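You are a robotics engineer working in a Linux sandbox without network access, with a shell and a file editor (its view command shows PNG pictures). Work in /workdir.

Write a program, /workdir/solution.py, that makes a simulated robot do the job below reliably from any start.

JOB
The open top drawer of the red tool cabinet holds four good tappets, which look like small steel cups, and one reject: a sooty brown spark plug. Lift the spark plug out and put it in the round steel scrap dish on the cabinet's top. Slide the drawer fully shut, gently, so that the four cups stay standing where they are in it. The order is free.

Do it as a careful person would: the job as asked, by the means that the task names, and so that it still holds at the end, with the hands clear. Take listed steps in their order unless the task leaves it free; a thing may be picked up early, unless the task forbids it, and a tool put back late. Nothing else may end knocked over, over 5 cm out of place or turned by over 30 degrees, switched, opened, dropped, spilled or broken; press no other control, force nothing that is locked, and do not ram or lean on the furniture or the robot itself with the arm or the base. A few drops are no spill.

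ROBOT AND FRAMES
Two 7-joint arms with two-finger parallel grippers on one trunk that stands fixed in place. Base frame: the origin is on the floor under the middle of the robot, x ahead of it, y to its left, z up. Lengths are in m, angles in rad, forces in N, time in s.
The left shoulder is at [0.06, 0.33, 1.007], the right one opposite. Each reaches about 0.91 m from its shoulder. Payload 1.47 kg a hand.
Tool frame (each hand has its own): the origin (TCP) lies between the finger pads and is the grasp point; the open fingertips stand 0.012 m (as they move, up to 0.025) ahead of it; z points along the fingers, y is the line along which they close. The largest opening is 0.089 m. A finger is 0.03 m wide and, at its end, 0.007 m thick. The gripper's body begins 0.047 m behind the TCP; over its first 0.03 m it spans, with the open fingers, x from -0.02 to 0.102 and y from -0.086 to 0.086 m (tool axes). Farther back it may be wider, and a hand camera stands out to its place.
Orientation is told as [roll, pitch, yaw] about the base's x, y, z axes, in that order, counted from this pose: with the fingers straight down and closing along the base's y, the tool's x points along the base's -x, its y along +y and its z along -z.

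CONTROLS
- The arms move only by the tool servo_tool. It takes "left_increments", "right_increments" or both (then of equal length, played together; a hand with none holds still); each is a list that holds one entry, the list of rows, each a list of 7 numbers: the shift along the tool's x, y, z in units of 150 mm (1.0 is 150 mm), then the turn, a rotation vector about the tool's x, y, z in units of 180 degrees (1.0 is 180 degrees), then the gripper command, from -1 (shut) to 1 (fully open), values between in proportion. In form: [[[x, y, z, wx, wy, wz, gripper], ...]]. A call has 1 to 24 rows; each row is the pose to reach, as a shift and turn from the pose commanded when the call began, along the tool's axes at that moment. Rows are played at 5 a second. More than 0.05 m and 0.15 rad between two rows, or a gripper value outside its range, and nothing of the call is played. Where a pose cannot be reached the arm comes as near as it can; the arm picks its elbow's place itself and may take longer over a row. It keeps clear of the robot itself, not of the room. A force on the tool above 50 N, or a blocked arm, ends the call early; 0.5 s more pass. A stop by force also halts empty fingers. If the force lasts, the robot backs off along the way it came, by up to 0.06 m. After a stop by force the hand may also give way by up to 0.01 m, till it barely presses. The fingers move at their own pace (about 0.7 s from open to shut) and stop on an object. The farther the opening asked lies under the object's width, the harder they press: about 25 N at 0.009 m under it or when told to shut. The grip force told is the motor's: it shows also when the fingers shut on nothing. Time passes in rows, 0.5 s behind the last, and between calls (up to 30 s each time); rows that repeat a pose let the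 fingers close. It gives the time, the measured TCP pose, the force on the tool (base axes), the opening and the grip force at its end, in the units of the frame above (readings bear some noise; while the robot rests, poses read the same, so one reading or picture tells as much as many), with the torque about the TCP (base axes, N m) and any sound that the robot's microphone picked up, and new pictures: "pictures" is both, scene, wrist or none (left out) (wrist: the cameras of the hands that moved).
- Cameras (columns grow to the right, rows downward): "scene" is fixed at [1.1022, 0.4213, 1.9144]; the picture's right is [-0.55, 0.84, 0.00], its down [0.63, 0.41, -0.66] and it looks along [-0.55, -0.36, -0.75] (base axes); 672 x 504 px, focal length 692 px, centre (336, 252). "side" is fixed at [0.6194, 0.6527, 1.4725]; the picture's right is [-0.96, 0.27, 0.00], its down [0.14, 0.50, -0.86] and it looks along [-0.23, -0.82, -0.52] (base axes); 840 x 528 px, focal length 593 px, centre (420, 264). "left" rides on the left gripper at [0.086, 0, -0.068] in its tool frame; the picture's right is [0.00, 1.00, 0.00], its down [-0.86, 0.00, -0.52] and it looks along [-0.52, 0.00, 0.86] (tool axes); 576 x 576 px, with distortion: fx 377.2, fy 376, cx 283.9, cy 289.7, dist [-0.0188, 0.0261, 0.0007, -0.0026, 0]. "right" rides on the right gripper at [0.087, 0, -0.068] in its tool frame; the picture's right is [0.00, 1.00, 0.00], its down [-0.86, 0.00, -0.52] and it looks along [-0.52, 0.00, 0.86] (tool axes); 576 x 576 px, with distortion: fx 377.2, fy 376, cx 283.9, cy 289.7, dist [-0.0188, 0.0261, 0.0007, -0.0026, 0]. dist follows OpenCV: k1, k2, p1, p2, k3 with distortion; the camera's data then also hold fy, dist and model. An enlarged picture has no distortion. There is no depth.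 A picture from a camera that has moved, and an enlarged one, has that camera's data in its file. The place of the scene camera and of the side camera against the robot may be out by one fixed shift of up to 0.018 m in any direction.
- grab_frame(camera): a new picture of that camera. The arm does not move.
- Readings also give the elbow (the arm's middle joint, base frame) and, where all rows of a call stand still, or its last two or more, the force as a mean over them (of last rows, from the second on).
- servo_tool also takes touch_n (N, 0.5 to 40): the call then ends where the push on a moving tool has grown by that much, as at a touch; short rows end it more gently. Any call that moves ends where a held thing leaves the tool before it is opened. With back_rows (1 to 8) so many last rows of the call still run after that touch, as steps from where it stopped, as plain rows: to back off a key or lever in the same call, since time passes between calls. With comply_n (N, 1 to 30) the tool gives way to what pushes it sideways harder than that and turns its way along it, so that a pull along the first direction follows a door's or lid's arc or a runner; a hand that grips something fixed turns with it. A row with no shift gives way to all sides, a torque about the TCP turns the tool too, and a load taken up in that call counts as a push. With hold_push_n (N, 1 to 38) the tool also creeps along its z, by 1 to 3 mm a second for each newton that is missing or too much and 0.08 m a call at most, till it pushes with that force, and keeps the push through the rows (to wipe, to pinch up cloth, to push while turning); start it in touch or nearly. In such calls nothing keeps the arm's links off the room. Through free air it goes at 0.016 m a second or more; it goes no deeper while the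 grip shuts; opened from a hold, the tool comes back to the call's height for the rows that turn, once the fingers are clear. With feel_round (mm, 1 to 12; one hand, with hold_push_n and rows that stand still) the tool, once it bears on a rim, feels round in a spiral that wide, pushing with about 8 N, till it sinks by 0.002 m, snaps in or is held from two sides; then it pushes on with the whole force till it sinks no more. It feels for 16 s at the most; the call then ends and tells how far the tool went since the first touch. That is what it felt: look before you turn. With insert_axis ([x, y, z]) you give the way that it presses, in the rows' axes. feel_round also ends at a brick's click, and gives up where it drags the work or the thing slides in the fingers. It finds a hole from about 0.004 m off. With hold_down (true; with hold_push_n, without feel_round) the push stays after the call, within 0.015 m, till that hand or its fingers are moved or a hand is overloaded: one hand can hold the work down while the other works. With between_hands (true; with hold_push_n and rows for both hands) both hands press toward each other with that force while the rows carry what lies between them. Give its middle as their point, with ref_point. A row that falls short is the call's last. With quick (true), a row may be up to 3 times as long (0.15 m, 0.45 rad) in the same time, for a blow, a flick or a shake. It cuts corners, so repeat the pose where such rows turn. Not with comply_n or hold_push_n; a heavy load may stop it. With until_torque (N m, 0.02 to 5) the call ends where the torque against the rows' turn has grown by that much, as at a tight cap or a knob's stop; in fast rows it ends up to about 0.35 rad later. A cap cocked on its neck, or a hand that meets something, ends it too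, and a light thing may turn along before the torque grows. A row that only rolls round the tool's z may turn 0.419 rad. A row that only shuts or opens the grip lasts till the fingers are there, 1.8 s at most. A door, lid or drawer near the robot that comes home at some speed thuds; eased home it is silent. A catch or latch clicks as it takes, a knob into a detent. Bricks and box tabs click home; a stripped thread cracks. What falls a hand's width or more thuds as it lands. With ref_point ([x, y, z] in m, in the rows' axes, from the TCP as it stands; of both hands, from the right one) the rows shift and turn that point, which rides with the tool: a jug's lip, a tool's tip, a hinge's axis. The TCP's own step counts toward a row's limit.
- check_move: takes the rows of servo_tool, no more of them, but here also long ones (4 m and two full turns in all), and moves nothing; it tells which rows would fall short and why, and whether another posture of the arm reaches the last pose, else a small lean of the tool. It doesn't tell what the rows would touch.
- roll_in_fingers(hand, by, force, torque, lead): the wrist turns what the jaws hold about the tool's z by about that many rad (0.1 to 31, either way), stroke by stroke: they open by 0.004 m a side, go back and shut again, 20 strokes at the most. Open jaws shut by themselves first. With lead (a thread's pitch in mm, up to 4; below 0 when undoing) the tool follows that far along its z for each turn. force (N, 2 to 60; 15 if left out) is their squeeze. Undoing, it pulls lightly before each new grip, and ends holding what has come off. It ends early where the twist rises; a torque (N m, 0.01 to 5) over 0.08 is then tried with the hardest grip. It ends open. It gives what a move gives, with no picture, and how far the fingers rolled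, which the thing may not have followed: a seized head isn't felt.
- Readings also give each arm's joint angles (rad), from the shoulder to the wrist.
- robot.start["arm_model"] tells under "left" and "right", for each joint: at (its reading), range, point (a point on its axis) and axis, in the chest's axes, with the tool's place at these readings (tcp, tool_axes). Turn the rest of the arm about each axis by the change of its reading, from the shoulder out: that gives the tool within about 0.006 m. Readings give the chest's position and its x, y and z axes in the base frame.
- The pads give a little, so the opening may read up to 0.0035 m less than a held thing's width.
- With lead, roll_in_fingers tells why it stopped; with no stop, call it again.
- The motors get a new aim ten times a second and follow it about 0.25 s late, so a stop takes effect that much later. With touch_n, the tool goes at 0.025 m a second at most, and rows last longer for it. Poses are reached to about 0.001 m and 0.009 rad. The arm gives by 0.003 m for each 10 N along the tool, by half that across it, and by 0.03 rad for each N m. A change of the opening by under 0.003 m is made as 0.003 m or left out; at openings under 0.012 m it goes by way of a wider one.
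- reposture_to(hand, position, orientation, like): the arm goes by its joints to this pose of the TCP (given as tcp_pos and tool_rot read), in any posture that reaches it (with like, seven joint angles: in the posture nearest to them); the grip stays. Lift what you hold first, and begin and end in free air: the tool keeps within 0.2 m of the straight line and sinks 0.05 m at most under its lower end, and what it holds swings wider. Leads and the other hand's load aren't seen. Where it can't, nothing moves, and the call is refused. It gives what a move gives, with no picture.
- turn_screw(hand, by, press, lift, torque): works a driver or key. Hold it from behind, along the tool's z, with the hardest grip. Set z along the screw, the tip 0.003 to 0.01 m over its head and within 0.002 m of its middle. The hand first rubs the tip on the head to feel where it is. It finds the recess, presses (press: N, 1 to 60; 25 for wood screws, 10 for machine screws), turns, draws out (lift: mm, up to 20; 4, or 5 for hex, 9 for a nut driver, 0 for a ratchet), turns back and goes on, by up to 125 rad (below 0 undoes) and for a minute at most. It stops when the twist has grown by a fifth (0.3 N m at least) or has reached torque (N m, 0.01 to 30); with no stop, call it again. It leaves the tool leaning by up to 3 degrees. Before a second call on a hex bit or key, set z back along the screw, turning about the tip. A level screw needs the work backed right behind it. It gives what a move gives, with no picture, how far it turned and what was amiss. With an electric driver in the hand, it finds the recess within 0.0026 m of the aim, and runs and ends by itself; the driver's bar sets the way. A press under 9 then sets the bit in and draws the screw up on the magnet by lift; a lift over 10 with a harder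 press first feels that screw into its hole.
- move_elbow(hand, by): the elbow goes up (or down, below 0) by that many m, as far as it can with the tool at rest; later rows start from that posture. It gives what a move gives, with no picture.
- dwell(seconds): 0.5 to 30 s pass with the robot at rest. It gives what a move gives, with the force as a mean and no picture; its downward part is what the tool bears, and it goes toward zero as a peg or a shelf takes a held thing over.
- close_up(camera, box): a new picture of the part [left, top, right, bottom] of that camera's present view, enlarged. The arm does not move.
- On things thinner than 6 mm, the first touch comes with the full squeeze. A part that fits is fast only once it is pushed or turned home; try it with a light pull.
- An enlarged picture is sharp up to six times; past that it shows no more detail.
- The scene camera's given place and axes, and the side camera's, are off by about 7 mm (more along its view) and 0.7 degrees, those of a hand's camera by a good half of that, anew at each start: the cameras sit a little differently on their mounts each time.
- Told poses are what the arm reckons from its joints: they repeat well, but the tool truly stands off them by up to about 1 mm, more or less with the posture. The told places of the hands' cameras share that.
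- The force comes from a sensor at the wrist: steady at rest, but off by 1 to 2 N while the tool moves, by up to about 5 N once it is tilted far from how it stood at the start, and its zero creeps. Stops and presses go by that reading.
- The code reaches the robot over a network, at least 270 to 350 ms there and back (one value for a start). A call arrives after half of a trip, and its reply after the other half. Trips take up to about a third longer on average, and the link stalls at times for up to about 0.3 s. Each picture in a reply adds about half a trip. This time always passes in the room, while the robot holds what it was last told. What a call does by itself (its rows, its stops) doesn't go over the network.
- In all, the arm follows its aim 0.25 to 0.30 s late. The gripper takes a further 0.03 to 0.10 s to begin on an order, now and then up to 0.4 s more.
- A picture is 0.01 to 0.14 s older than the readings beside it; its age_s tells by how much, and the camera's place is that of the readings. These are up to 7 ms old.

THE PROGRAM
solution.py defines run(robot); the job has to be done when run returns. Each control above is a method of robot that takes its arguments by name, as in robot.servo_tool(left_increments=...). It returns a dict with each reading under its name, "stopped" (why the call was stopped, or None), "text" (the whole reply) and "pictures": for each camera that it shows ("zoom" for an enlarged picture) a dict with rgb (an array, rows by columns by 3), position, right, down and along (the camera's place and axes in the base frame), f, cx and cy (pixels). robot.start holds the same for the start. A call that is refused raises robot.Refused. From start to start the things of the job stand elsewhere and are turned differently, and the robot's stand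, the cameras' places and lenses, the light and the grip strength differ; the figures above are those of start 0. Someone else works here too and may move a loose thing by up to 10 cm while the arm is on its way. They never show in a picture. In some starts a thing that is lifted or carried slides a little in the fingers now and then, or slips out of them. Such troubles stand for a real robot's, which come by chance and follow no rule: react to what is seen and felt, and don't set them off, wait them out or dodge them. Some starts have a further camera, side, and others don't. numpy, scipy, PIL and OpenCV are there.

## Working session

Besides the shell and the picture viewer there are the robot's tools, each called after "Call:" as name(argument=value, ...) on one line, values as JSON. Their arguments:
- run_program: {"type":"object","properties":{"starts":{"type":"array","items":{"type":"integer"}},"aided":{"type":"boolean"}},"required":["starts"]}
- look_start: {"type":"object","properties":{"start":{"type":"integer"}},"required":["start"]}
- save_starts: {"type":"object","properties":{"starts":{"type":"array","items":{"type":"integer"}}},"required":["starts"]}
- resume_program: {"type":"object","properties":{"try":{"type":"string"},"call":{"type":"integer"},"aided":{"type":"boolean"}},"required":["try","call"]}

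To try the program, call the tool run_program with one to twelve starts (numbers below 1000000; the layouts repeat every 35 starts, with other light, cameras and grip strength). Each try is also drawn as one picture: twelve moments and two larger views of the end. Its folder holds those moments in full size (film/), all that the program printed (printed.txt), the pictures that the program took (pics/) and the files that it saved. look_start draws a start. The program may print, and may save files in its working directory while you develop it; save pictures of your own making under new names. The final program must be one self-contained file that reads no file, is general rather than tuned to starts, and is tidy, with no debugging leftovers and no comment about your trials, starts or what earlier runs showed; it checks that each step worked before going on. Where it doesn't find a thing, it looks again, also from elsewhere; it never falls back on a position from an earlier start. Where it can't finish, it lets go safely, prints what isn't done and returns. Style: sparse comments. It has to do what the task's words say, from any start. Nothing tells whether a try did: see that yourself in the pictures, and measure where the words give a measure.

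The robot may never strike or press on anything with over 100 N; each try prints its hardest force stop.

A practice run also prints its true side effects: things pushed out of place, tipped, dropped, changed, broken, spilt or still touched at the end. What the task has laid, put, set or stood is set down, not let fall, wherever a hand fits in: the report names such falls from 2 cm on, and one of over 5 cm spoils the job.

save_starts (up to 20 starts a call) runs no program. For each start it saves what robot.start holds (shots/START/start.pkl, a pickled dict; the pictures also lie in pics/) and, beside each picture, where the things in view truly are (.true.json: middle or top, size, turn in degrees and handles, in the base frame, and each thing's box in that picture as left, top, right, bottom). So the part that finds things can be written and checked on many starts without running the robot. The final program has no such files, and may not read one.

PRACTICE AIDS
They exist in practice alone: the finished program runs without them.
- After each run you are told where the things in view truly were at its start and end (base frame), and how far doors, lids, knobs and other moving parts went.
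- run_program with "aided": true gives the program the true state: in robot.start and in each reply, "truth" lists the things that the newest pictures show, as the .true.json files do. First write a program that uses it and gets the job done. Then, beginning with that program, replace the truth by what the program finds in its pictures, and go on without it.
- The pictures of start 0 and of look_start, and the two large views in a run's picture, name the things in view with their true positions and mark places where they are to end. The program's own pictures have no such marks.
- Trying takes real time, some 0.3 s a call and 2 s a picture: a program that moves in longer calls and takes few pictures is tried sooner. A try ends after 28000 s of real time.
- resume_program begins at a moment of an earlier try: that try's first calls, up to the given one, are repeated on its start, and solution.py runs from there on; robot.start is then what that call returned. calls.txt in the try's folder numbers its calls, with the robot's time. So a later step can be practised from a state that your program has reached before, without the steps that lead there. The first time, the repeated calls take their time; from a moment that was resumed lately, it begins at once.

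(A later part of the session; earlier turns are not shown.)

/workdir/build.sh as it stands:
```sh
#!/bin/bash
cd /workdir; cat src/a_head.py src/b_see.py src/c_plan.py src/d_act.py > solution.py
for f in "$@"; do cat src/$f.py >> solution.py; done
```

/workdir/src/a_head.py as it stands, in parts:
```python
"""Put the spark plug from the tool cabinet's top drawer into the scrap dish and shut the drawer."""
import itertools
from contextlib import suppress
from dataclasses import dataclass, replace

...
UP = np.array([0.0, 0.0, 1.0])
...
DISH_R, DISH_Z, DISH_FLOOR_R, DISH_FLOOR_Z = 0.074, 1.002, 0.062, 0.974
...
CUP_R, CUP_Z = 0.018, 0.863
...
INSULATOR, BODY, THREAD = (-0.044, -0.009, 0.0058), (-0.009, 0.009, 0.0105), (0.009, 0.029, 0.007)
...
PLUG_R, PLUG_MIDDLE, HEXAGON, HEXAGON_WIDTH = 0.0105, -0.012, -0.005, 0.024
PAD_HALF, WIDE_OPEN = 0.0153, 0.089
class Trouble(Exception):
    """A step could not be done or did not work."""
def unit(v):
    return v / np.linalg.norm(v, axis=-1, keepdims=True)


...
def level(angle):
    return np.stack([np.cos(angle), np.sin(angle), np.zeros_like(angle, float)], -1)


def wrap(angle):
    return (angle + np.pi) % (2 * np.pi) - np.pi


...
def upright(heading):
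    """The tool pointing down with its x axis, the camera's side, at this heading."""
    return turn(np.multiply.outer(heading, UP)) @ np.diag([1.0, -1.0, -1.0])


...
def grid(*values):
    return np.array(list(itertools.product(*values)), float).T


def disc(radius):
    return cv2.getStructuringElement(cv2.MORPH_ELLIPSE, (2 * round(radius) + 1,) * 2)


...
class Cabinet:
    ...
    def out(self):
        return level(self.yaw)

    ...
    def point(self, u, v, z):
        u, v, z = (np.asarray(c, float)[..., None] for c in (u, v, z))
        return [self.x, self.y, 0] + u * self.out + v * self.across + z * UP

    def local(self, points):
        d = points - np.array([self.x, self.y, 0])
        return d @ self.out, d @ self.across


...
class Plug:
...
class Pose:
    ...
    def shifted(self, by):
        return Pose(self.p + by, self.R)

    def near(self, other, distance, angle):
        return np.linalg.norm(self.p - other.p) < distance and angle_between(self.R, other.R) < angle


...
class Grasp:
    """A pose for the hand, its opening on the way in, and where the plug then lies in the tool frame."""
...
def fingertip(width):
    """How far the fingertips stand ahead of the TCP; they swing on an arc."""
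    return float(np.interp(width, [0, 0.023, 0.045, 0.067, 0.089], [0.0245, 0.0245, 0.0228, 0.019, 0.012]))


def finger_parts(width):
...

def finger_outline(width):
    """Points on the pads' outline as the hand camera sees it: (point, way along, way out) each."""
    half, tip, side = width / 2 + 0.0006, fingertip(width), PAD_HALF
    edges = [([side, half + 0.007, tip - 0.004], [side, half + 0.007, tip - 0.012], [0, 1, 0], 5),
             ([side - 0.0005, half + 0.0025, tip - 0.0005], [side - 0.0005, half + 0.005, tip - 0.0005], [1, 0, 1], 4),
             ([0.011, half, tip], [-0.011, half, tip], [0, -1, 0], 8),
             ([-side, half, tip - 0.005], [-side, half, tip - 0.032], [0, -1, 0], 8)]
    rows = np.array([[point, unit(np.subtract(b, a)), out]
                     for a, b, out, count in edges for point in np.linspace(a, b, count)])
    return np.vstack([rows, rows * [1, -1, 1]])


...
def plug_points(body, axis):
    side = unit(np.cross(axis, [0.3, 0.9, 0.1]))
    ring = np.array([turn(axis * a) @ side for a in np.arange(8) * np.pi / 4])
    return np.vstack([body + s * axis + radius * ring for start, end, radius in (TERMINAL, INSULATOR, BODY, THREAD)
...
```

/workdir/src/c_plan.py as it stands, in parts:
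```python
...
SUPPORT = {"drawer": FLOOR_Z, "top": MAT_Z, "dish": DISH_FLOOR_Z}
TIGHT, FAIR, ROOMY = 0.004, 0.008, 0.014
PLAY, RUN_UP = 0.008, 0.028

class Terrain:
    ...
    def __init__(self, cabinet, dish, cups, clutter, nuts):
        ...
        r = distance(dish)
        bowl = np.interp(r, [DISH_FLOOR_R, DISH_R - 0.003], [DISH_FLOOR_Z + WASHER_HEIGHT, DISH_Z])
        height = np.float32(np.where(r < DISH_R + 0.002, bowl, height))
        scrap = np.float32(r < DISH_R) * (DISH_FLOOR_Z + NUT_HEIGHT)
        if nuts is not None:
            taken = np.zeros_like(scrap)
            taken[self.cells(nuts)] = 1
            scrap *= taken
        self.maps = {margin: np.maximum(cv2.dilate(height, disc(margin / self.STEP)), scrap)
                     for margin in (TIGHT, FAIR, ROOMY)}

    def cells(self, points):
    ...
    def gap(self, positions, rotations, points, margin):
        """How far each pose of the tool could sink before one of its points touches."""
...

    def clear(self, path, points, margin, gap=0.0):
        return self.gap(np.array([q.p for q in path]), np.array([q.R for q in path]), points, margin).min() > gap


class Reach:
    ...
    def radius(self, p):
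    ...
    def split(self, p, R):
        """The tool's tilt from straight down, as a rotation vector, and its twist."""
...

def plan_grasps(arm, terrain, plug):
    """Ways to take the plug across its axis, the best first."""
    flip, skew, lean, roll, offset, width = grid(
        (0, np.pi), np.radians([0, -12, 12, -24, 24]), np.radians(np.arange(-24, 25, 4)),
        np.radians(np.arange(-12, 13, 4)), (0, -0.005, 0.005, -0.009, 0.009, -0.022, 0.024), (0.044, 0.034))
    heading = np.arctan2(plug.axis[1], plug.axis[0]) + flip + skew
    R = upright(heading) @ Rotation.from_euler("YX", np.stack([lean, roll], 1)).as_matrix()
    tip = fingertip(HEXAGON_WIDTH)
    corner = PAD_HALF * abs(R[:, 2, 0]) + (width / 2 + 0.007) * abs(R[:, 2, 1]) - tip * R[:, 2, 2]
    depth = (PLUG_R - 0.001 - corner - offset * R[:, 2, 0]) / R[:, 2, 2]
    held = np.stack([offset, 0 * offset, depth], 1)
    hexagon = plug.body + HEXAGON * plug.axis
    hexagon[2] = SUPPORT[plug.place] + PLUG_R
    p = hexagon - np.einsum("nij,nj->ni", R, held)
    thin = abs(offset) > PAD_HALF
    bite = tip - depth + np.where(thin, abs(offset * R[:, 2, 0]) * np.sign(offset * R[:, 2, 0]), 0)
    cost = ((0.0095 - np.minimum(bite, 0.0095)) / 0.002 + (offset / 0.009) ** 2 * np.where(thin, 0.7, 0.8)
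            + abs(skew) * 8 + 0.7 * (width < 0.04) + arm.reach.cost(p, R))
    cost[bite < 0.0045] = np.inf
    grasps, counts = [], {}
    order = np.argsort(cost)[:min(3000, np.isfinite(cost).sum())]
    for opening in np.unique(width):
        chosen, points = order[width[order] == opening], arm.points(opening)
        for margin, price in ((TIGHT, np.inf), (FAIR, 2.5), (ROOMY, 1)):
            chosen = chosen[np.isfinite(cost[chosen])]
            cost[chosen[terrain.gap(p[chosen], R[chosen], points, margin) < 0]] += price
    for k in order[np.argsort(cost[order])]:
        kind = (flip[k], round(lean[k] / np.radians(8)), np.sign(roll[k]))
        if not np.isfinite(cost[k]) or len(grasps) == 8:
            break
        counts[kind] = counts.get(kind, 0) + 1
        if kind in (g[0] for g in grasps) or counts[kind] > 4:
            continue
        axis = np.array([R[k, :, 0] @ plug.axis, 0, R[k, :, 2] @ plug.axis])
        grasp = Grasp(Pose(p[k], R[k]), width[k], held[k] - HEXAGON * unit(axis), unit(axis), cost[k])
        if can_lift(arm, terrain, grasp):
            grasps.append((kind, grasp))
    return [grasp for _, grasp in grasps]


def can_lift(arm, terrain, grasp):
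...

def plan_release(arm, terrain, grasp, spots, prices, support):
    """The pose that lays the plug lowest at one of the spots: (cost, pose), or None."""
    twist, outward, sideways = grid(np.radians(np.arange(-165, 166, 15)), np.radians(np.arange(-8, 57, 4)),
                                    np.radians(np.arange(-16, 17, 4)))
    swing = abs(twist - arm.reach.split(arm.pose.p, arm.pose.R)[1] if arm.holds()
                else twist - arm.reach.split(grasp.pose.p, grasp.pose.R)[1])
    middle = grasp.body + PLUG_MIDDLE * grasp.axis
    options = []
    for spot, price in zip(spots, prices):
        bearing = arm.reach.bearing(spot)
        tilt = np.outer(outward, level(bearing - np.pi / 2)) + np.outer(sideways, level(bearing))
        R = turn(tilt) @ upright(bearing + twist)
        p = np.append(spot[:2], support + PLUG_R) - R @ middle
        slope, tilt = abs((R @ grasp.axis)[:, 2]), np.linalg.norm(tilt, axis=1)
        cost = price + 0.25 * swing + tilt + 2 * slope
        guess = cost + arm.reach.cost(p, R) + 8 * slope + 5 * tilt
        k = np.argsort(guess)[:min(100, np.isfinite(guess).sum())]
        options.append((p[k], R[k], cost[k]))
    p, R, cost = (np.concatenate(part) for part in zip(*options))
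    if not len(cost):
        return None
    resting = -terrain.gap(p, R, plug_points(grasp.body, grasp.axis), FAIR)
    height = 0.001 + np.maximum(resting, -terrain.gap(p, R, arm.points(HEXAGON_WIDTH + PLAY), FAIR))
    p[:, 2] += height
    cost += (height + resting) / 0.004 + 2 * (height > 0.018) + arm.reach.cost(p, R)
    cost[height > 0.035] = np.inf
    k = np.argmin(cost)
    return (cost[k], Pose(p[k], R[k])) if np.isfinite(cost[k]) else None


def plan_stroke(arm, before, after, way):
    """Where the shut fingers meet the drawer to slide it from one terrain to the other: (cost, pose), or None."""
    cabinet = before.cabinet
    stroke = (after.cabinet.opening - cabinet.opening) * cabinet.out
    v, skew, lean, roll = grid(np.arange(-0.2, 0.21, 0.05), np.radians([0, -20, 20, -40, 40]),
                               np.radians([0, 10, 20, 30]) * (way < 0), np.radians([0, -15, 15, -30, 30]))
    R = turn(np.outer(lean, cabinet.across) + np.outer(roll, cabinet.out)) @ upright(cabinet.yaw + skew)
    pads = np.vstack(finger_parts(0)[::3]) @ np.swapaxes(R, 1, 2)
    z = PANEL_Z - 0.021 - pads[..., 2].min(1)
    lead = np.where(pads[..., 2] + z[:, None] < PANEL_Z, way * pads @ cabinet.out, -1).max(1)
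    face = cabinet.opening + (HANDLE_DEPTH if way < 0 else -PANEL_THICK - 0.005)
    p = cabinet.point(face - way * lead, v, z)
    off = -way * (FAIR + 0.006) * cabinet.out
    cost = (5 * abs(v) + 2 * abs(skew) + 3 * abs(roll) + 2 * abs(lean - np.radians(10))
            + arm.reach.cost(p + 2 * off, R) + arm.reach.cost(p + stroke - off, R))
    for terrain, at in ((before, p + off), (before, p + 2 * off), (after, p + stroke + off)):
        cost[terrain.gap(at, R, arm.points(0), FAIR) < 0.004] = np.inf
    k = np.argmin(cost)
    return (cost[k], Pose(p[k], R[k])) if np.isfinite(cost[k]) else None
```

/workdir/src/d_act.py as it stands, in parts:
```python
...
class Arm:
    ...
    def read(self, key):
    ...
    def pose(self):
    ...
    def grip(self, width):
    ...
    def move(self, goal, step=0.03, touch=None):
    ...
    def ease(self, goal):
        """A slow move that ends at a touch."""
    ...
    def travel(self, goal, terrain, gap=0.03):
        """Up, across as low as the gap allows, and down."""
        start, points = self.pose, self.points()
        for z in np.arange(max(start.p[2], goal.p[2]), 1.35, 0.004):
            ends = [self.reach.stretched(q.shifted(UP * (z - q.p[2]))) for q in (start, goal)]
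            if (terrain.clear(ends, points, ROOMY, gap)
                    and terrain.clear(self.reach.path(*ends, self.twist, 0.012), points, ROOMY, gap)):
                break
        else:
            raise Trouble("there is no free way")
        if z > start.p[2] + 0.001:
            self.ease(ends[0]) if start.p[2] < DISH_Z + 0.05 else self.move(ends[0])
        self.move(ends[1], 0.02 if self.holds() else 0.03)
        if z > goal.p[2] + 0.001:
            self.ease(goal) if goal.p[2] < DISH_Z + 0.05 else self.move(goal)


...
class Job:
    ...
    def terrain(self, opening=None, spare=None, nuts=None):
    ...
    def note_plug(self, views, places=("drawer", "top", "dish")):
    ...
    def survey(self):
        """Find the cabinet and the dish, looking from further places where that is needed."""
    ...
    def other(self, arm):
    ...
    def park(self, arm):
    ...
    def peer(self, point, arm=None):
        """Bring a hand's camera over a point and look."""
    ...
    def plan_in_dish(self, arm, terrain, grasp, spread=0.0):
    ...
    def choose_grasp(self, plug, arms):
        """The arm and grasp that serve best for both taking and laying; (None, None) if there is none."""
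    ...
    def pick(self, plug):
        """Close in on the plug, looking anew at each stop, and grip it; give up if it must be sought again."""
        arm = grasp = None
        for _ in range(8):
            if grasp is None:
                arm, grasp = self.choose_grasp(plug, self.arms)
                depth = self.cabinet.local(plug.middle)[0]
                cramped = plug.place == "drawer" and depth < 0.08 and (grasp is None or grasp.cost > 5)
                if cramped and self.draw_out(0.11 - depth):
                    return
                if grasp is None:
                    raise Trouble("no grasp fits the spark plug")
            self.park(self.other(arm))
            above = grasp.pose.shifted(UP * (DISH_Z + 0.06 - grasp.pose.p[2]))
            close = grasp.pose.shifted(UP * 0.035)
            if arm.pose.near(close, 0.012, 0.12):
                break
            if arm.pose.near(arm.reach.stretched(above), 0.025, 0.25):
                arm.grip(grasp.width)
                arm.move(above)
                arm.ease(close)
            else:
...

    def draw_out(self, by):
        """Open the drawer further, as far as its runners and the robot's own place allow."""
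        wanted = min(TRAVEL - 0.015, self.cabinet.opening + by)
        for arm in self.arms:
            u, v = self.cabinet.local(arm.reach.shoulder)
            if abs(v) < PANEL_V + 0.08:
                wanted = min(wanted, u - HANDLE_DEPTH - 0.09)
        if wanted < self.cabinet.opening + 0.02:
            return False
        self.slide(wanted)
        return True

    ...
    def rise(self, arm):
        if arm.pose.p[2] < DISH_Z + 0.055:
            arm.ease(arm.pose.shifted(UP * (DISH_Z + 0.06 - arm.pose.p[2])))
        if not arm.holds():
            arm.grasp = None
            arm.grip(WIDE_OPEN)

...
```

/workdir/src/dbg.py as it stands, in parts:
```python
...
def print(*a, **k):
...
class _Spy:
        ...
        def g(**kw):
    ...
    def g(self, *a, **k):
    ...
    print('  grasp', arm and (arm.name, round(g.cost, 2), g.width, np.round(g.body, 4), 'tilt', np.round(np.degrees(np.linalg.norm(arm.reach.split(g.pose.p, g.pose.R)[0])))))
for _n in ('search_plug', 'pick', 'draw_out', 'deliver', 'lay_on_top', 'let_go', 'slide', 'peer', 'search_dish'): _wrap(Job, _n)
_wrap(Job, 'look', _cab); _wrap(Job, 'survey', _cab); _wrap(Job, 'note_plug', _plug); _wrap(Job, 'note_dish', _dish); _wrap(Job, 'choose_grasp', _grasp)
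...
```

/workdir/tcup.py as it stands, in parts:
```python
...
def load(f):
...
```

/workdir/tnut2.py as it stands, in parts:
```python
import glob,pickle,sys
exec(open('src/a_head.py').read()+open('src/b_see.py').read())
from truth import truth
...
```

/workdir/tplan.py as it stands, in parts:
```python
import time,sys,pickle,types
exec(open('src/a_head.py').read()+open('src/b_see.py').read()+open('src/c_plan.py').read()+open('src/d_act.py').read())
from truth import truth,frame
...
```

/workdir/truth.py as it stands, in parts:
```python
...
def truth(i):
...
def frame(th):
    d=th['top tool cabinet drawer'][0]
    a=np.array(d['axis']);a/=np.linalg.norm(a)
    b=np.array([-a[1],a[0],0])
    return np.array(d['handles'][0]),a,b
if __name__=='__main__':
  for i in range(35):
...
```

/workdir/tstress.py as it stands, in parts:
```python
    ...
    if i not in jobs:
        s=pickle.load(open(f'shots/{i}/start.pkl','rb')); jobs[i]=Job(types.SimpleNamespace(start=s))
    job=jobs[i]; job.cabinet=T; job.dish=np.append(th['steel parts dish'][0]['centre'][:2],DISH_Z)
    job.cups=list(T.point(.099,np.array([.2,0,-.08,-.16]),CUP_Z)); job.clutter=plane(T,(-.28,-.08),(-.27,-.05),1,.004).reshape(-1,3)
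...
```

View /workdir/my/m.png

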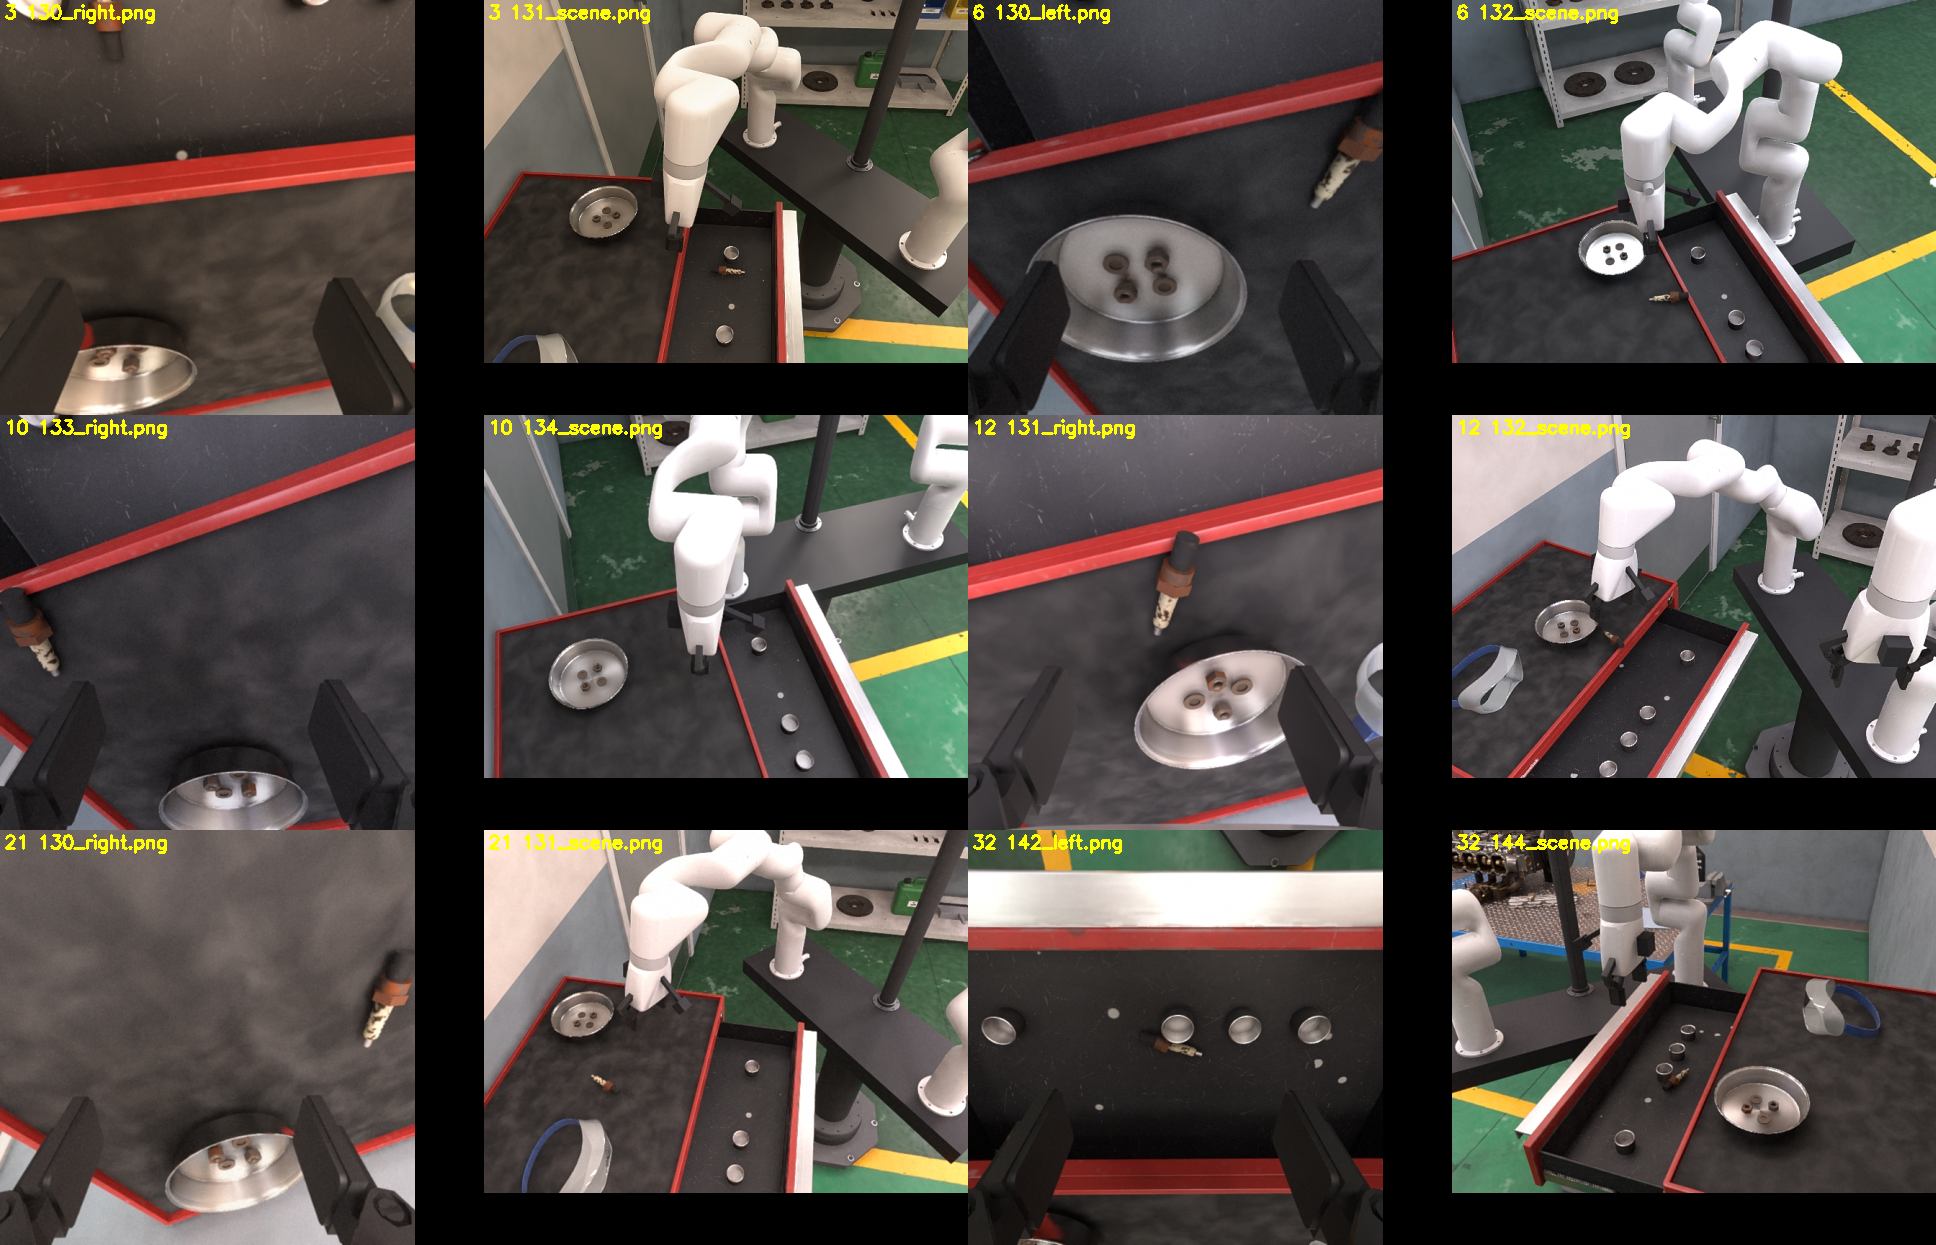

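```bash
cd /workdir && cat tstress.py; cat truth.py; cat > tcase.py <<'EOF'
import types,pickle,time,sys
exec(open('src/a_head.py').read()+open('src/b_see.py').read()+open('src/c_plan.py').read()+open('src/d_act.py').read())
from truth import truth,frame
def true_cab(th):
    h,a,b=frame(th); d=th['top tool cabinet drawer'][0]['now']; o=h-a*(d+.032)
    return Cabinet(o[0],o[1],np.arctan2(a[1],a[0]),d)
_c={}
def mkjob(i,opening=.22):
    if i not in _c:
        s=pickle.load(open(f'shots/{i}/start.pkl','rb')); job=Job(types.SimpleNamespace(start=s)); job.survey(); _c[i]=job
    job=_c[i]; th=truth(i); job.cabinet=replace(true_cab(th),opening=opening); job.dish=np.append(th['steel parts dish'][0]['centre'][:2],DISH_Z)
    job.cups=[job.cabinet.point(opening-.121,v,CUP_Z) for v in (.2,0,-.08,-.16)]
    return job
def mk(mid,hd,place):
    ax=level(np.radians(hd)); return Plug(np.array(mid)-PLUG_MIDDLE*ax,ax,place,1)
CASES=[(3,.22,[.556,.069,.8475],-47,'drawer'),(6,.22,[.48,.555,.9705],149,'top'),(10,.22,[.31,-.477,.9705],81,'top'),(12,.22,[.667,-.001,.9705],108,'top'),(21,.22,[.832,-.087,.9705],108,'top'),(32,.2555,[.557,.056,.8475],-66,'drawer')]
def desc(arm,g):
    tilt,tw=arm.reach.split(g.pose.p,g.pose.R)
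    return '%s cost %.1f w %.3f body %s tilt %2.0f tw %5.2f'%(arm.name,g.cost,g.width,np.round(g.body,3),np.degrees(np.linalg.norm(tilt)),tw)
if __name__=='__main__':
    lift=can_lift
    for i,o,mid,hd,place in CASES:
        job=mkjob(i,o); plug=mk(mid,hd,place); out=[]
        for can_lift in (lift,lambda *a:True):
            t=time.time(); arm,g=job.choose_grasp(plug,job.arms); out.append(g and desc(arm,g))
        print(i,np.round(job.cabinet.local(plug.middle),3),out,'%.1f'%(time.time()-t))
EOF
python tcase.py
```

```text
from tplan import *
rng=np.random.default_rng(int(sys.argv[1])); N=int(sys.argv[2]); rot=float(sys.argv[3])
jobs={}
stat={}
for n in range(N):
    i=int(rng.integers(35))
    th=truth(i); T=true_cab(th)
    if i not in jobs:
        s=pickle.load(open(f'shots/{i}/start.pkl','rb')); jobs[i]=Job(types.SimpleNamespace(start=s))
    job=jobs[i]; job.cabinet=T; job.dish=np.append(th['steel parts dish'][0]['centre'][:2],DISH_Z)
    job.cups=list(T.point(.099,np.array([.2,0,-.08,-.16]),CUP_Z)); job.clutter=plane(T,(-.28,-.08),(-.27,-.05),1,.004).reshape(-1,3)
    while 1:
        ax=level(T.yaw+rng.uniform(-rot,rot)); mid=np.array(th['sooty spark plug'][0]['centre'])+rng.uniform(.03,.1)*level(rng.uniform(0,7))
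        plug=Plug(mid-PLUG_MIDDLE*ax,ax,'drawer',1)
        if min(plug.distance(c) for c in job.cups)>.031 and T.local(plug_points(plug.body,ax))[0].max()<.198: break
    u,v=T.local(mid); res=''
    for k in range(3):
        arm,g=job.choose_grasp(plug,job.arms)
        if g: break
        moved=[]
        job.slide=lambda o: moved.append(o)
        try: job.make_room(plug)
        except Trouble as e: res+=' FAIL '+str(e); break
        o=moved[0]; d=(o-job.cabinet.opening)*T.out
        if not any(plan_stroke(a,job.terrain(),job.terrain(o)) for a in job.arms): res+=' NOSTROKE'; g=None; break
        res+=' pull %.2f'%o; job.cabinet=replace(T,opening=o); job.cups=[c+d for c in job.cups]; plug=replace(plug,body=plug.body+d)
    kind='none'
    if g:
        r=job.plan_in_dish(arm,job.terrain(),g)
        kind=('pull+' if res else '')+('direct' if r else 'relay')
        res+=' %s G %.1f %s w %.3f body %s R %s'%(arm.name[0],g.cost,desc(arm,g.pose),g.width,np.round(g.body,3),r and round(r[0],1))
    stat[kind]=stat.get(kind,0)+1
    if kind!='direct' or g.cost>5: print(i,'u %.3f v %.3f rot %3.0f cup %.3f'%(u,v,np.degrees(wrap(np.arctan2(ax[1],ax[0])-T.yaw)),min(plug.distance(c) for c in job.cups)),kind,res)
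print(stat)
import pickle,json,glob,numpy as np
def truth(i):
    th={}
    for f in glob.glob(f'/workdir/shots/{i}/pics/*.true.json'):
        for t in json.load(open(f))['things']:
            th.setdefault(t['name'],[])
            if not any(u['centre']==t['centre'] for u in th[t['name']]): th[t['name']].append(t)
    return th
def frame(th):
    d=th['top tool cabinet drawer'][0]
    a=np.array(d['axis']);a/=np.linalg.norm(a)
    b=np.array([-a[1],a[0],0])
    return np.array(d['handles'][0]),a,b
if __name__=='__main__':
  for i in range(35):
    s=pickle.load(open(f'shots/{i}/start.pkl','rb'))
    th=truth(i); h,a,b=frame(th)
    loc=lambda t:np.round([(np.array(t['centre'])-h)@a,(np.array(t['centre'])-h)@b],3).tolist()
    print(i,len(s['pictures']),'h',h[:2],'ax',round(np.degrees(np.arctan2(a[1],a[0]))),th['top tool cabinet drawer'][0]['now'],'plug',th['sooty spark plug'][0]['centre'][:2],loc(th['sooty spark plug'][0]),th['sooty spark plug'][0]['yaw'],'dish',th['steel parts dish'][0]['centre'][:2],loc(th['steel parts dish'][0]),[loc(t) for t in th.get('bucket tappet',[])],[ (n,loc(th[n][0])) for n in th if n not in('sooty spark plug','steel parts dish','top tool cabinet drawer','bucket tappet','rusty nut','rusty washer')])
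3 [0.094 0.158] [None, None] 0.1
6 [-0.042  0.045] [None, 'left cost 2.6 w 0.044 body [0.   0.   0.02] tilt  9 tw -1.05'] 0.2
10 [-0.039  0.24 ] [None, 'right cost 1.2 w 0.044 body [0.01  0.    0.015] tilt  0 tw  1.94'] 0.2
12 [-0.034  0.078] [None, 'right cost 6.6 w 0.044 body [-0.014  0.     0.015] tilt 24 tw -1.34'] 0.3
21 [-0.212  0.023] [None, None] 0.0
32 [0.105 0.004] [None, None] 0.1
```

```bash
cd /workdir && cp -r src my/src_before_nudge && python - <<'EOF'
s=open('src/c_plan.py').read()

s=s.replace('''        self.maps = {margin: np.maximum(cv2.dilate(height, disc(margin / self.STEP)), scrap)
                     for margin in (TIGHT, FAIR, ROOMY)}
''','''        self.maps = {margin: np.maximum(cv2.dilate(height, disc(margin / self.STEP)), scrap)
                     for margin in (0, TIGHT, FAIR, ROOMY)}
''')
s=s.replace('''    def clear(self, path, points''','''    def room(self, points, support):
        """How far the points lie from all that stands on this support; below 0 inside it."""
        bare = abs(self.maps[0] - support) < 0.004
        return (ndimage.distance_transform_edt(bare) - ndimage.distance_transform_edt(~bare))[self.cells(points)] * self.STEP

    def clear(self, path, points''')

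a=s.index('def plan_grasps'); b=s.index('def plan_release')
s=s[:a]+'''def plan_grasps(arm, terrain, plug):
    """Ways to take the plug across its axis, the best first. Station is where along it the pads' middle comes."""
    sense, skew, lean, roll, station, width = grid(
        (1, -1), np.radians([0, -12, 12, -24, 24]), np.radians(np.arange(-24, 25, 4)), np.radians(np.arange(-12, 13, 4)),
        HEXAGON + np.array([0, -0.005, 0.005, -0.009, 0.009, 0.022, -0.022, 0.032]), (0.044, 0.034, 0.026))
    heading = np.arctan2(sense * plug.axis[1], sense * plug.axis[0]) + skew
    R = upright(heading) @ Rotation.from_euler("YX", np.stack([lean, roll], 1)).as_matrix()
    offset, thin = sense * (HEXAGON - station), abs(station) > BODY[1] + PAD_HALF
    tip = fingertip(HEXAGON_WIDTH)
    corner = PAD_HALF * abs(R[:, 2, 0]) + (width / 2 + 0.007) * abs(R[:, 2, 1]) - tip * R[:, 2, 2]
    depth = (PLUG_R - 0.001 - corner - offset * R[:, 2, 0]) / R[:, 2, 2]
    held = np.stack([offset, 0 * offset, depth], 1)
    hexagon = plug.body + HEXAGON * plug.axis
    hexagon[2] = SUPPORT[plug.place] + PLUG_R
    p = hexagon - np.einsum("nij,nj->ni", R, held)
    bite = tip - depth + (abs(offset) > PAD_HALF) * offset * R[:, 2, 0]
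    cost = ((0.0095 - np.minimum(bite, 0.0095)) / 0.002 + 0.8 * np.minimum((offset / 0.009) ** 2, 5) + 0.5 * thin
            + 8 * abs(skew) + 70 * (0.044 - width) + arm.reach.cost(p, R))
    cost[(bite < 0.0045) | (width < 0.03) & (~thin | (abs(skew) > 0.3))] = np.inf
    for opening in np.unique(width):
        points = arm.points(opening)
        for margin, price in ((TIGHT, np.inf), (FAIR, 2.5), (ROOMY, 1)):
            chosen = np.flatnonzero((width == opening) & np.isfinite(cost))
            cost[chosen[terrain.gap(p[chosen], R[chosen], points, margin) < 0]] += price
    grasps, tried = {}, Counter()
    for k in np.argsort(cost)[:np.isfinite(cost).sum()]:
        kind = (sense[k], round(lean[k] / np.radians(8)), np.sign(roll[k]))
        tried[kind] += 1
        if kind not in grasps and tried[kind] <= 4 and len(grasps) < 8:
            axis = unit(plug.axis @ R[k] * [1, 0, 1])
            grasp = Grasp(Pose(p[k], R[k]), width[k], held[k] - HEXAGON * axis, axis, cost[k])
            if can_rise(arm, terrain, grasp.pose, grasp.width):
                grasps[kind] = grasp
    return list(grasps.values())


def can_rise(arm, terrain, pose, width):
    try:
        path = arm.reach.path(pose, pose.at_height(HOVER_Z), fine=0.012)
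    except Trouble:
        return False
    return terrain.clear(path, arm.points(width), TIGHT, -0.001)


def plan_nudge(arm, terrain, plug):
    """A push with the shut fingers that brings the plug to a freer or nearer place: (cost, start, way), or None."""
    floor, headings = SUPPORT[plug.place], np.radians(np.arange(0, 360, 15))
    outline = plug_points(plug.body, plug.axis)
    track = outline + np.linspace(0, NUDGE, 9)[:, None, None] * level(headings)[:, None, None]
    room = terrain.room(track, floor).min(2)
    worth = (np.minimum(room[:, -1], 0.04) - min(room[0, 0], 0.04) - 4 * np.maximum(0, min(room[0, 0], 0.01) - room.min(1))
             + np.maximum(arm.reach.radius(plug.body), 0.68) - np.maximum(arm.reach.radius(plug.body + NUDGE * level(headings)), 0.68))
    index, side, lean, roll = grid(np.flatnonzero(worth > 0.004), np.arange(4) * np.pi / 2,
                                   *[np.radians(np.arange(-45, 46, 15))] * 2)
    ...


'''+s[b:]
open('my/c_plan_draft.py','w').write(s)
EOF
echo
```

```text
(no output)
```

```bash
cd /workdir && python - <<'EOF'
s=open('my/c_plan_draft.py').read()
a=s.index('def plan_nudge'); b=s.index('def plan_release')
s=s[:a]+'''def plan_nudge(arm, terrain, plug):
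    """A push with the shut fingers that brings the plug to a freer or nearer place: (cost, start, end), or None."""
    floor, headings = SUPPORT[plug.place], np.radians(np.arange(0, 360, 15))
    outline, shifts = plug_points(plug.body, plug.axis), NUDGE * level(headings)
    room = terrain.room(outline + np.multiply.outer(np.linspace(0, 1, 9), shifts)[:, :, None], floor).min(2)
    gains = (np.minimum(room[-1], 0.04) - np.minimum(room[0], 0.04)
             - 4 * np.maximum(np.minimum(room[0], 0.01) - room.min(0), 0)
             + max(arm.reach.radius(plug.body), 0.68) - np.maximum(arm.reach.radius(plug.body + shifts), 0.68))
    side, lean, roll = grid(np.arange(4) * np.pi / 2, *[np.radians(np.arange(-45, 46, 15))] * 2)
    points, plans = arm.points(0), []
    for heading, gain in zip(headings[gains > 0.004], gains[gains > 0.004]):
        way, across = level(heading), level(heading + np.pi / 2)
        R = upright(heading + side) @ Rotation.from_euler("YX", np.stack([lean, roll], 1)).as_matrix()
        pads = shut_pads(R)
        bottom = pads[..., 2].min(1)
        low = pads[..., 2] < bottom[:, None] + PLUG_R
        tail = ((outline - plug.body) @ way)[abs((outline - plug.body) @ across) < 0.02].min()
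        start = (plug.body + np.outer(tail - 0.008 - np.where(low, pads @ way, -1).max(1), way)
                 - np.outer(np.average(pads @ across, 1, low), across))
        start[:, 2] = floor + 0.002 - bottom
        stroke = (NUDGE + 0.008) * way
        lift = np.max([0.002 - terrain.gap(start + k * stroke, R, points, TIGHT) for k in (0, 0.3, 0.6, 1)], axis=0)
        start[:, 2] += lift
        cost = (-200 * gain + 3 * np.hypot(lean, roll) + 300 * lift + abs(np.cos(side))
                + arm.reach.cost(start, R) + arm.reach.cost(start + stroke, R))
        cost[lift > 0.011] = np.inf
        for k in np.argsort(cost)[:min(3, np.isfinite(cost).sum())]:
            plans.append((cost[k], Pose(start[k], R[k]), Pose(start[k] + stroke, R[k])))
    plans.sort(key=lambda plan: plan[0])
    return next((plan for plan in plans if all(can_rise(arm, terrain, pose, 0) for pose in plan[1:])), None)


'''+s[b:]
s=s.replace("pads = np.vstack(finger_parts(0)[::3]) @ np.swapaxes(R, 1, 2)","pads = shut_pads(R)")
s=s.replace('PLAY, RUN_UP = 0.008, 0.028','PLAY, RUN_UP, NUDGE, HOVER_Z = 0.008, 0.028, 0.05, DISH_Z + 0.06')
open('src/c_plan.py','w').write(s)

s=open('src/a_head.py').read()
s=s.replace('import itertools\n','import itertools\nfrom collections import Counter\n')
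s=s.replace('''    def near(self, other''','''    def at_height(self, z):
        return Pose(np.append(self.p[:2], z), self.R)

    def near(self, other''')
s=s.replace('''def finger_outline(width):''','''def shut_pads(rotations):
    return np.vstack(finger_parts(0)[::3]) @ np.swapaxes(rotations, 1, 2)


def finger_outline(width):''')
open('src/a_head.py','w').write(s)

s=open('src/d_act.py').read()
s=s.replace("q.shifted(UP * (z - q.p[2]))","q.at_height(z)")
s=s.replace("grasp.pose.shifted(UP * (DISH_Z + 0.06 - grasp.pose.p[2]))","grasp.pose.at_height(HOVER_Z)")
s=s.replace('''        if arm.pose.p[2] < DISH_Z + 0.055:
            arm.ease(arm.pose.shifted(UP * (DISH_Z + 0.06 - arm.pose.p[2])))''','''        if arm.pose.p[2] < HOVER_Z - 0.005:
            arm.ease(arm.pose.at_height(HOVER_Z))''')
s=s.replace('''                if grasp is None:
                    raise Trouble("no grasp fits the spark plug")
''','''                if grasp is None:
                    self.nudge(plug)
                    return
''')
s=s.replace('''    def draw_out(self, by):''','''    def nudge(self, plug):
        """Push the plug clear, unless a closer look shows that it can be taken where it lies."""
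        plug = self.note_plug(self.peer(plug.body), [plug.place]) or plug
        if self.choose_grasp(plug, self.arms)[1]:
            return
        terrain = self.terrain(spare=plug)
        plans = [(*plan, arm) for arm in self.arms if (plan := plan_nudge(arm, terrain, plug))]
        if not plans:
            raise Trouble("the fingers cannot get at the spark plug")
        _, start, end, arm = min(plans, key=lambda plan: plan[0])
        self.park(self.other(arm))
        arm.travel(start.at_height(HOVER_Z), terrain)
        arm.grip(0)
        arm.ease(start.shifted(0.03 * UP))
        arm.move(start, 0.004, touch=5)
        arm.move(end, 0.003, touch=5)
        self.rise(arm)

    def draw_out(self, by):''')
open('src/d_act.py','w').write(s)
EOF
cat > tstress.py <<'EOF'
from tcase import *
def solve(job,plug):
    res=[]
    for k in range(7):
        arm,g=job.choose_grasp(plug,job.arms); depth=job.cabinet.local(plug.middle)[0]
        if plug.place=='drawer' and depth<.08 and (g is None or g.cost>5):
            moved=[]; job.slide=moved.append
            if job.draw_out(.11-depth):
                o=moved[0]; d=(o-job.cabinet.opening)*job.cabinet.out
                if not any(plan_stroke(a,job.terrain(),job.terrain(o),1) for a in job.arms): return res+['NOSTROKE'],None
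                job.cabinet=replace(job.cabinet,opening=o); job.cups=[c+d for c in job.cups]; plug=replace(plug,body=plug.body+d); res.append('pull'); continue
        if g: return res+['direct' if job.plan_in_dish(arm,job.terrain(),g) else 'relay'],desc(arm,g)
        ter=job.terrain(spare=plug); plans=[p for a in job.arms if (p:=plan_nudge(a,ter,plug))]
        if not plans: return res+['FAIL'],None
        c,a,b=min(plans,key=lambda p:p[0]); plug=replace(plug,body=plug.body+NUDGE*unit(b.p-a.p)); res.append('nudge')
    return res+['LOOP'],None
if __name__=='__main__':
  if len(sys.argv)==1:
    for i,o,mid,hd,place in CASES:
        t=time.time(); print(i,solve(mkjob(i,o),mk(mid,hd,place)),'%.1f'%(time.time()-t))
  else:
    rng=np.random.default_rng(int(sys.argv[1])); stat={}
    for n in range(int(sys.argv[2])):
        i=int(rng.integers(35)); job=mkjob(i); T=job.cabinet; place=['drawer','top'][n%2]; ter=job.terrain(); fl=SUPPORT[place]
        if place=='drawer': ter.maps[0]=ter.maps[0].copy(); ter.maps[0][(ter.maps[0]>.95)&(ter.maps[0]<2)]=fl
        bare=abs(ter.maps[0]-fl)<.004
        free=lambda m,ax: bare[ter.cells(plug_points(m-PLUG_MIDDLE*ax,ax))].all()
        while 1:
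            hd=np.degrees(T.yaw)+(rng.normal(0,35) if rng.random()<.6 else rng.uniform(0,360)); ax=level(np.radians(hd))
            p0=T.point(.058,.1,fl+PLUG_R); f=0 if place=='drawer' else rng.uniform(0,1); mid=p0+f*(job.dish-p0)*[1,1,0]
            mid=mid+rng.uniform(0,.05)*level(rng.uniform(0,7))
            if free(mid,ax): break
        way=level(np.radians(hd)+np.pi/2*rng.choice([-1,1])+rng.normal(0,.5))
        for _ in range(int(rng.uniform(0,.16)/.001)):
            if not free(mid+.001*way,ax): break
            mid=mid+.001*way
        res,txt=solve(job,mk(mid,hd,place)); key=(place,' '.join(res)); stat[key]=stat.get(key,0)+1
        if txt is None or len(res)>2 or 'relay' in res: print(i,place,np.round(T.local(mid),3),'rot %.0f'%np.degrees(wrap(np.radians(hd)-T.yaw)),'dish',np.round(T.local(job.dish),2),res,txt,flush=True)
    for k in sorted(stat): print(k,stat[k])
EOF
python tstress.py; time (python tstress.py 1 80 > my/s1.txt & python tstress.py 2 80 > my/s2.txt; wait); cat my/s1.txt my/s2.txt
```

```text
3 (['direct'], 'right cost 6.5 w 0.044 body [0.027 0.    0.013] tilt  8 tw  1.70') 2.1
6 (['direct'], 'left cost 2.6 w 0.044 body [0.   0.   0.02] tilt  9 tw -1.05') 1.7
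10 (['direct'], 'right cost 1.2 w 0.044 body [0.01  0.    0.015] tilt  0 tw  1.94') 1.8
12 (['direct'], 'right cost 6.6 w 0.044 body [-0.014 -0.     0.015] tilt 24 tw -1.34') 1.9
21 (['nudge', 'nudge', 'direct'], 'right cost 2.5 w 0.044 body [-0.005  0.     0.019] tilt  8 tw -1.58') 2.6
32 (['direct'], 'left cost 8.9 w 0.044 body [-0.027  0.     0.015] tilt  0 tw -0.21') 1.9
Still running in the background as job /tmp/bash_jobs.1000/ec84189ac954 (pid 3996).
```

```bash
cd /workdir && cat my/s1.txt my/s2.txt; top -bn1 | head -12
```

```text
17 top [-0.039  0.199] rot -125 dish [-0.12  0.24] ['FAIL'] None
9 drawer [0.078 0.03 ] rot 15 dish [-0.29  0.16] ['pull', 'relay'] left cost 10.6 w 0.034 body [0.027 0.    0.021] tilt  8 tw  0.09
17 top [-0.063  0.173] rot -135 dish [-0.12  0.24] ['FAIL'] None
top - 17:16:25 up  1:47,  0 users,  load average: 2.01, 2.01, 1.79
Tasks: 83 total, 3 running, 80 sleep, 0 d-sleep, 0 stopped, 0 zombie
%Cpu(s):100.0 us,  0.0 sy,  0.0 ni,  0.0 id,  0.0 wa,  0.0 hi,  0.0 si,  0.0 st 
MiB Mem :   3984.7 total,   3108.8 free,    925.0 used,    150.0 buff/cache     
MiB Swap:      0.0 total,      0.0 free,      0.0 used.   3059.8 avail Mem 

  PID USER      PR  NI    VIRT    RES    SHR S  %CPU  %MEM     TIME+ COMMAND
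 4007 agent     20   0  789116 332476  50292 R 103.7   8.1  20:13.39 python3.13
 4006 agent     20   0  825280 368668  50400 R  98.7   9.0  20:13.19 python3.13
    1 root      10 -10   65328  13376   9968 S   0.0   0.3   0:27.84 process_a+
    2 root      20   0       0      0      0 S   0.0   0.0   0:00.00 kthreadd
    3 root      20   0       0      0      0 S   0.0   0.0   0:00.00 pool_work+
```

```bash
cd /workdir && kill -INT 4006 4007; sleep 2; cat /tmp/bash_jobs.1000/ec84189ac954/stderr | tail -50; kill 4006 4007 2>/dev/null
```

```text
Traceback (most recent call last):
  File "/workdir/tstress.py", line 32, in <module>
    if free(mid,ax): break
       ~~~~^^^^^^^^
  File "/workdir/tstress.py", line 27, in <lambda>
    free=lambda m,ax: bare[ter.cells(plug_points(m-PLUG_MIDDLE*ax,ax))].all()
                                     ~~~~~~~~~~~^^^^^^^^^^^^^^^^^^^^^
  File "<string>", line 202, in plug_points
KeyboardInterrupt
```

```bash
cd /workdir && python - <<'EOF'
s=open('tstress.py').read()
s=s.replace("        while 1:\n            hd=","        for _ in range(400):\n            hd=").replace("            if free(mid,ax): break\n        way","            if free(mid,ax): break\n        else: print('no sample',i,place,np.round(T.local(job.dish),2),len(job.clutter),flush=True); continue\n        way")
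open('tstress.py','w').write(s)
EOF
time (timeout 500 python tstress.py 1 100 > my/s1.txt & timeout 500 python tstress.py 2 100 > my/s2.txt; wait); cat my/s1.txt my/s2.txt
```

```text
17 top [-0.039  0.199] rot -125 dish [-0.12  0.24] ['FAIL'] None
9 drawer [0.078 0.03 ] rot 15 dish [-0.29  0.16] ['pull', 'relay'] left cost 10.6 w 0.034 body [0.027 0.    0.021] tilt  8 tw  0.09
no sample 33 top [-0.08  0.11] 1431
no sample 24 top [-0.08  0.15] 1850
no sample 33 top [-0.08  0.11] 1431
no sample 23 top [-0.1   0.04] 1729
27 top [-0.024  0.093] rot 79 dish [-0.11  0.15] ['FAIL'] None
no sample 19 top [-0.1   0.06] 1323
no sample 19 top [-0.1   0.06] 1323
no sample 32 top [-0.1   0.16] 883
16 drawer [0.179 0.114] rot 72 dish [-0.22  0.04] ['FAIL'] None
17 top [-0.056  0.175] rot 60 dish [-0.12  0.24] ['FAIL'] None
4 drawer [0.175 0.171] rot 96 dish [-0.2   0.13] ['FAIL'] None
('drawer', 'FAIL') 2
('drawer', 'direct') 35
('drawer', 'pull direct') 12
('drawer', 'pull relay') 1
('top', 'FAIL') 3
('top', 'direct') 40
no sample 32 top [-0.1   0.16] 883
no sample 24 top [-0.08  0.15] 1850
9 top [-0.139  0.061] rot -169 dish [-0.29  0.16] ['nudge', 'nudge', 'direct'] right cost 3.1 w 0.044 body [0.004 0.    0.021] tilt 24 tw  2.17
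20 top [-0.079  0.159] rot 36 dish [-0.12  0.24] ['FAIL'] None
9 drawer [0.062 0.069] rot -15 dish [-0.29  0.16] ['relay'] left cost 0.2 w 0.044 body [ 0.    -0.     0.015] tilt  0 tw  2.37
no sample 19 top [-0.1   0.06] 1323
9 top [-0.081  0.098] rot -22 dish [-0.29  0.16] ['relay'] left cost 2.8 w 0.044 body [-0.01   0.     0.017] tilt 24 tw -0.77
0 top [-0.031  0.122] rot -89 dish [-0.11  0.15] ['FAIL'] None
('drawer', 'direct') 25
('drawer', 'pull direct') 24
('drawer', 'relay') 1
('top', 'FAIL') 2
('top', 'direct') 40
('top', 'nudge direct') 3
('top', 'nudge nudge direct') 1
('top', 'relay') 1
real	1m45.594s
user	3m17.683s
sys	0m3.956s
```

```bash
cd /workdir && sed -i "s/'draw_out', 'deliver'/'draw_out', 'nudge', 'deliver'/" src/dbg.py && ./build.sh dbg stage kinds && python -c "import solution"
```

```text
(no output)
```

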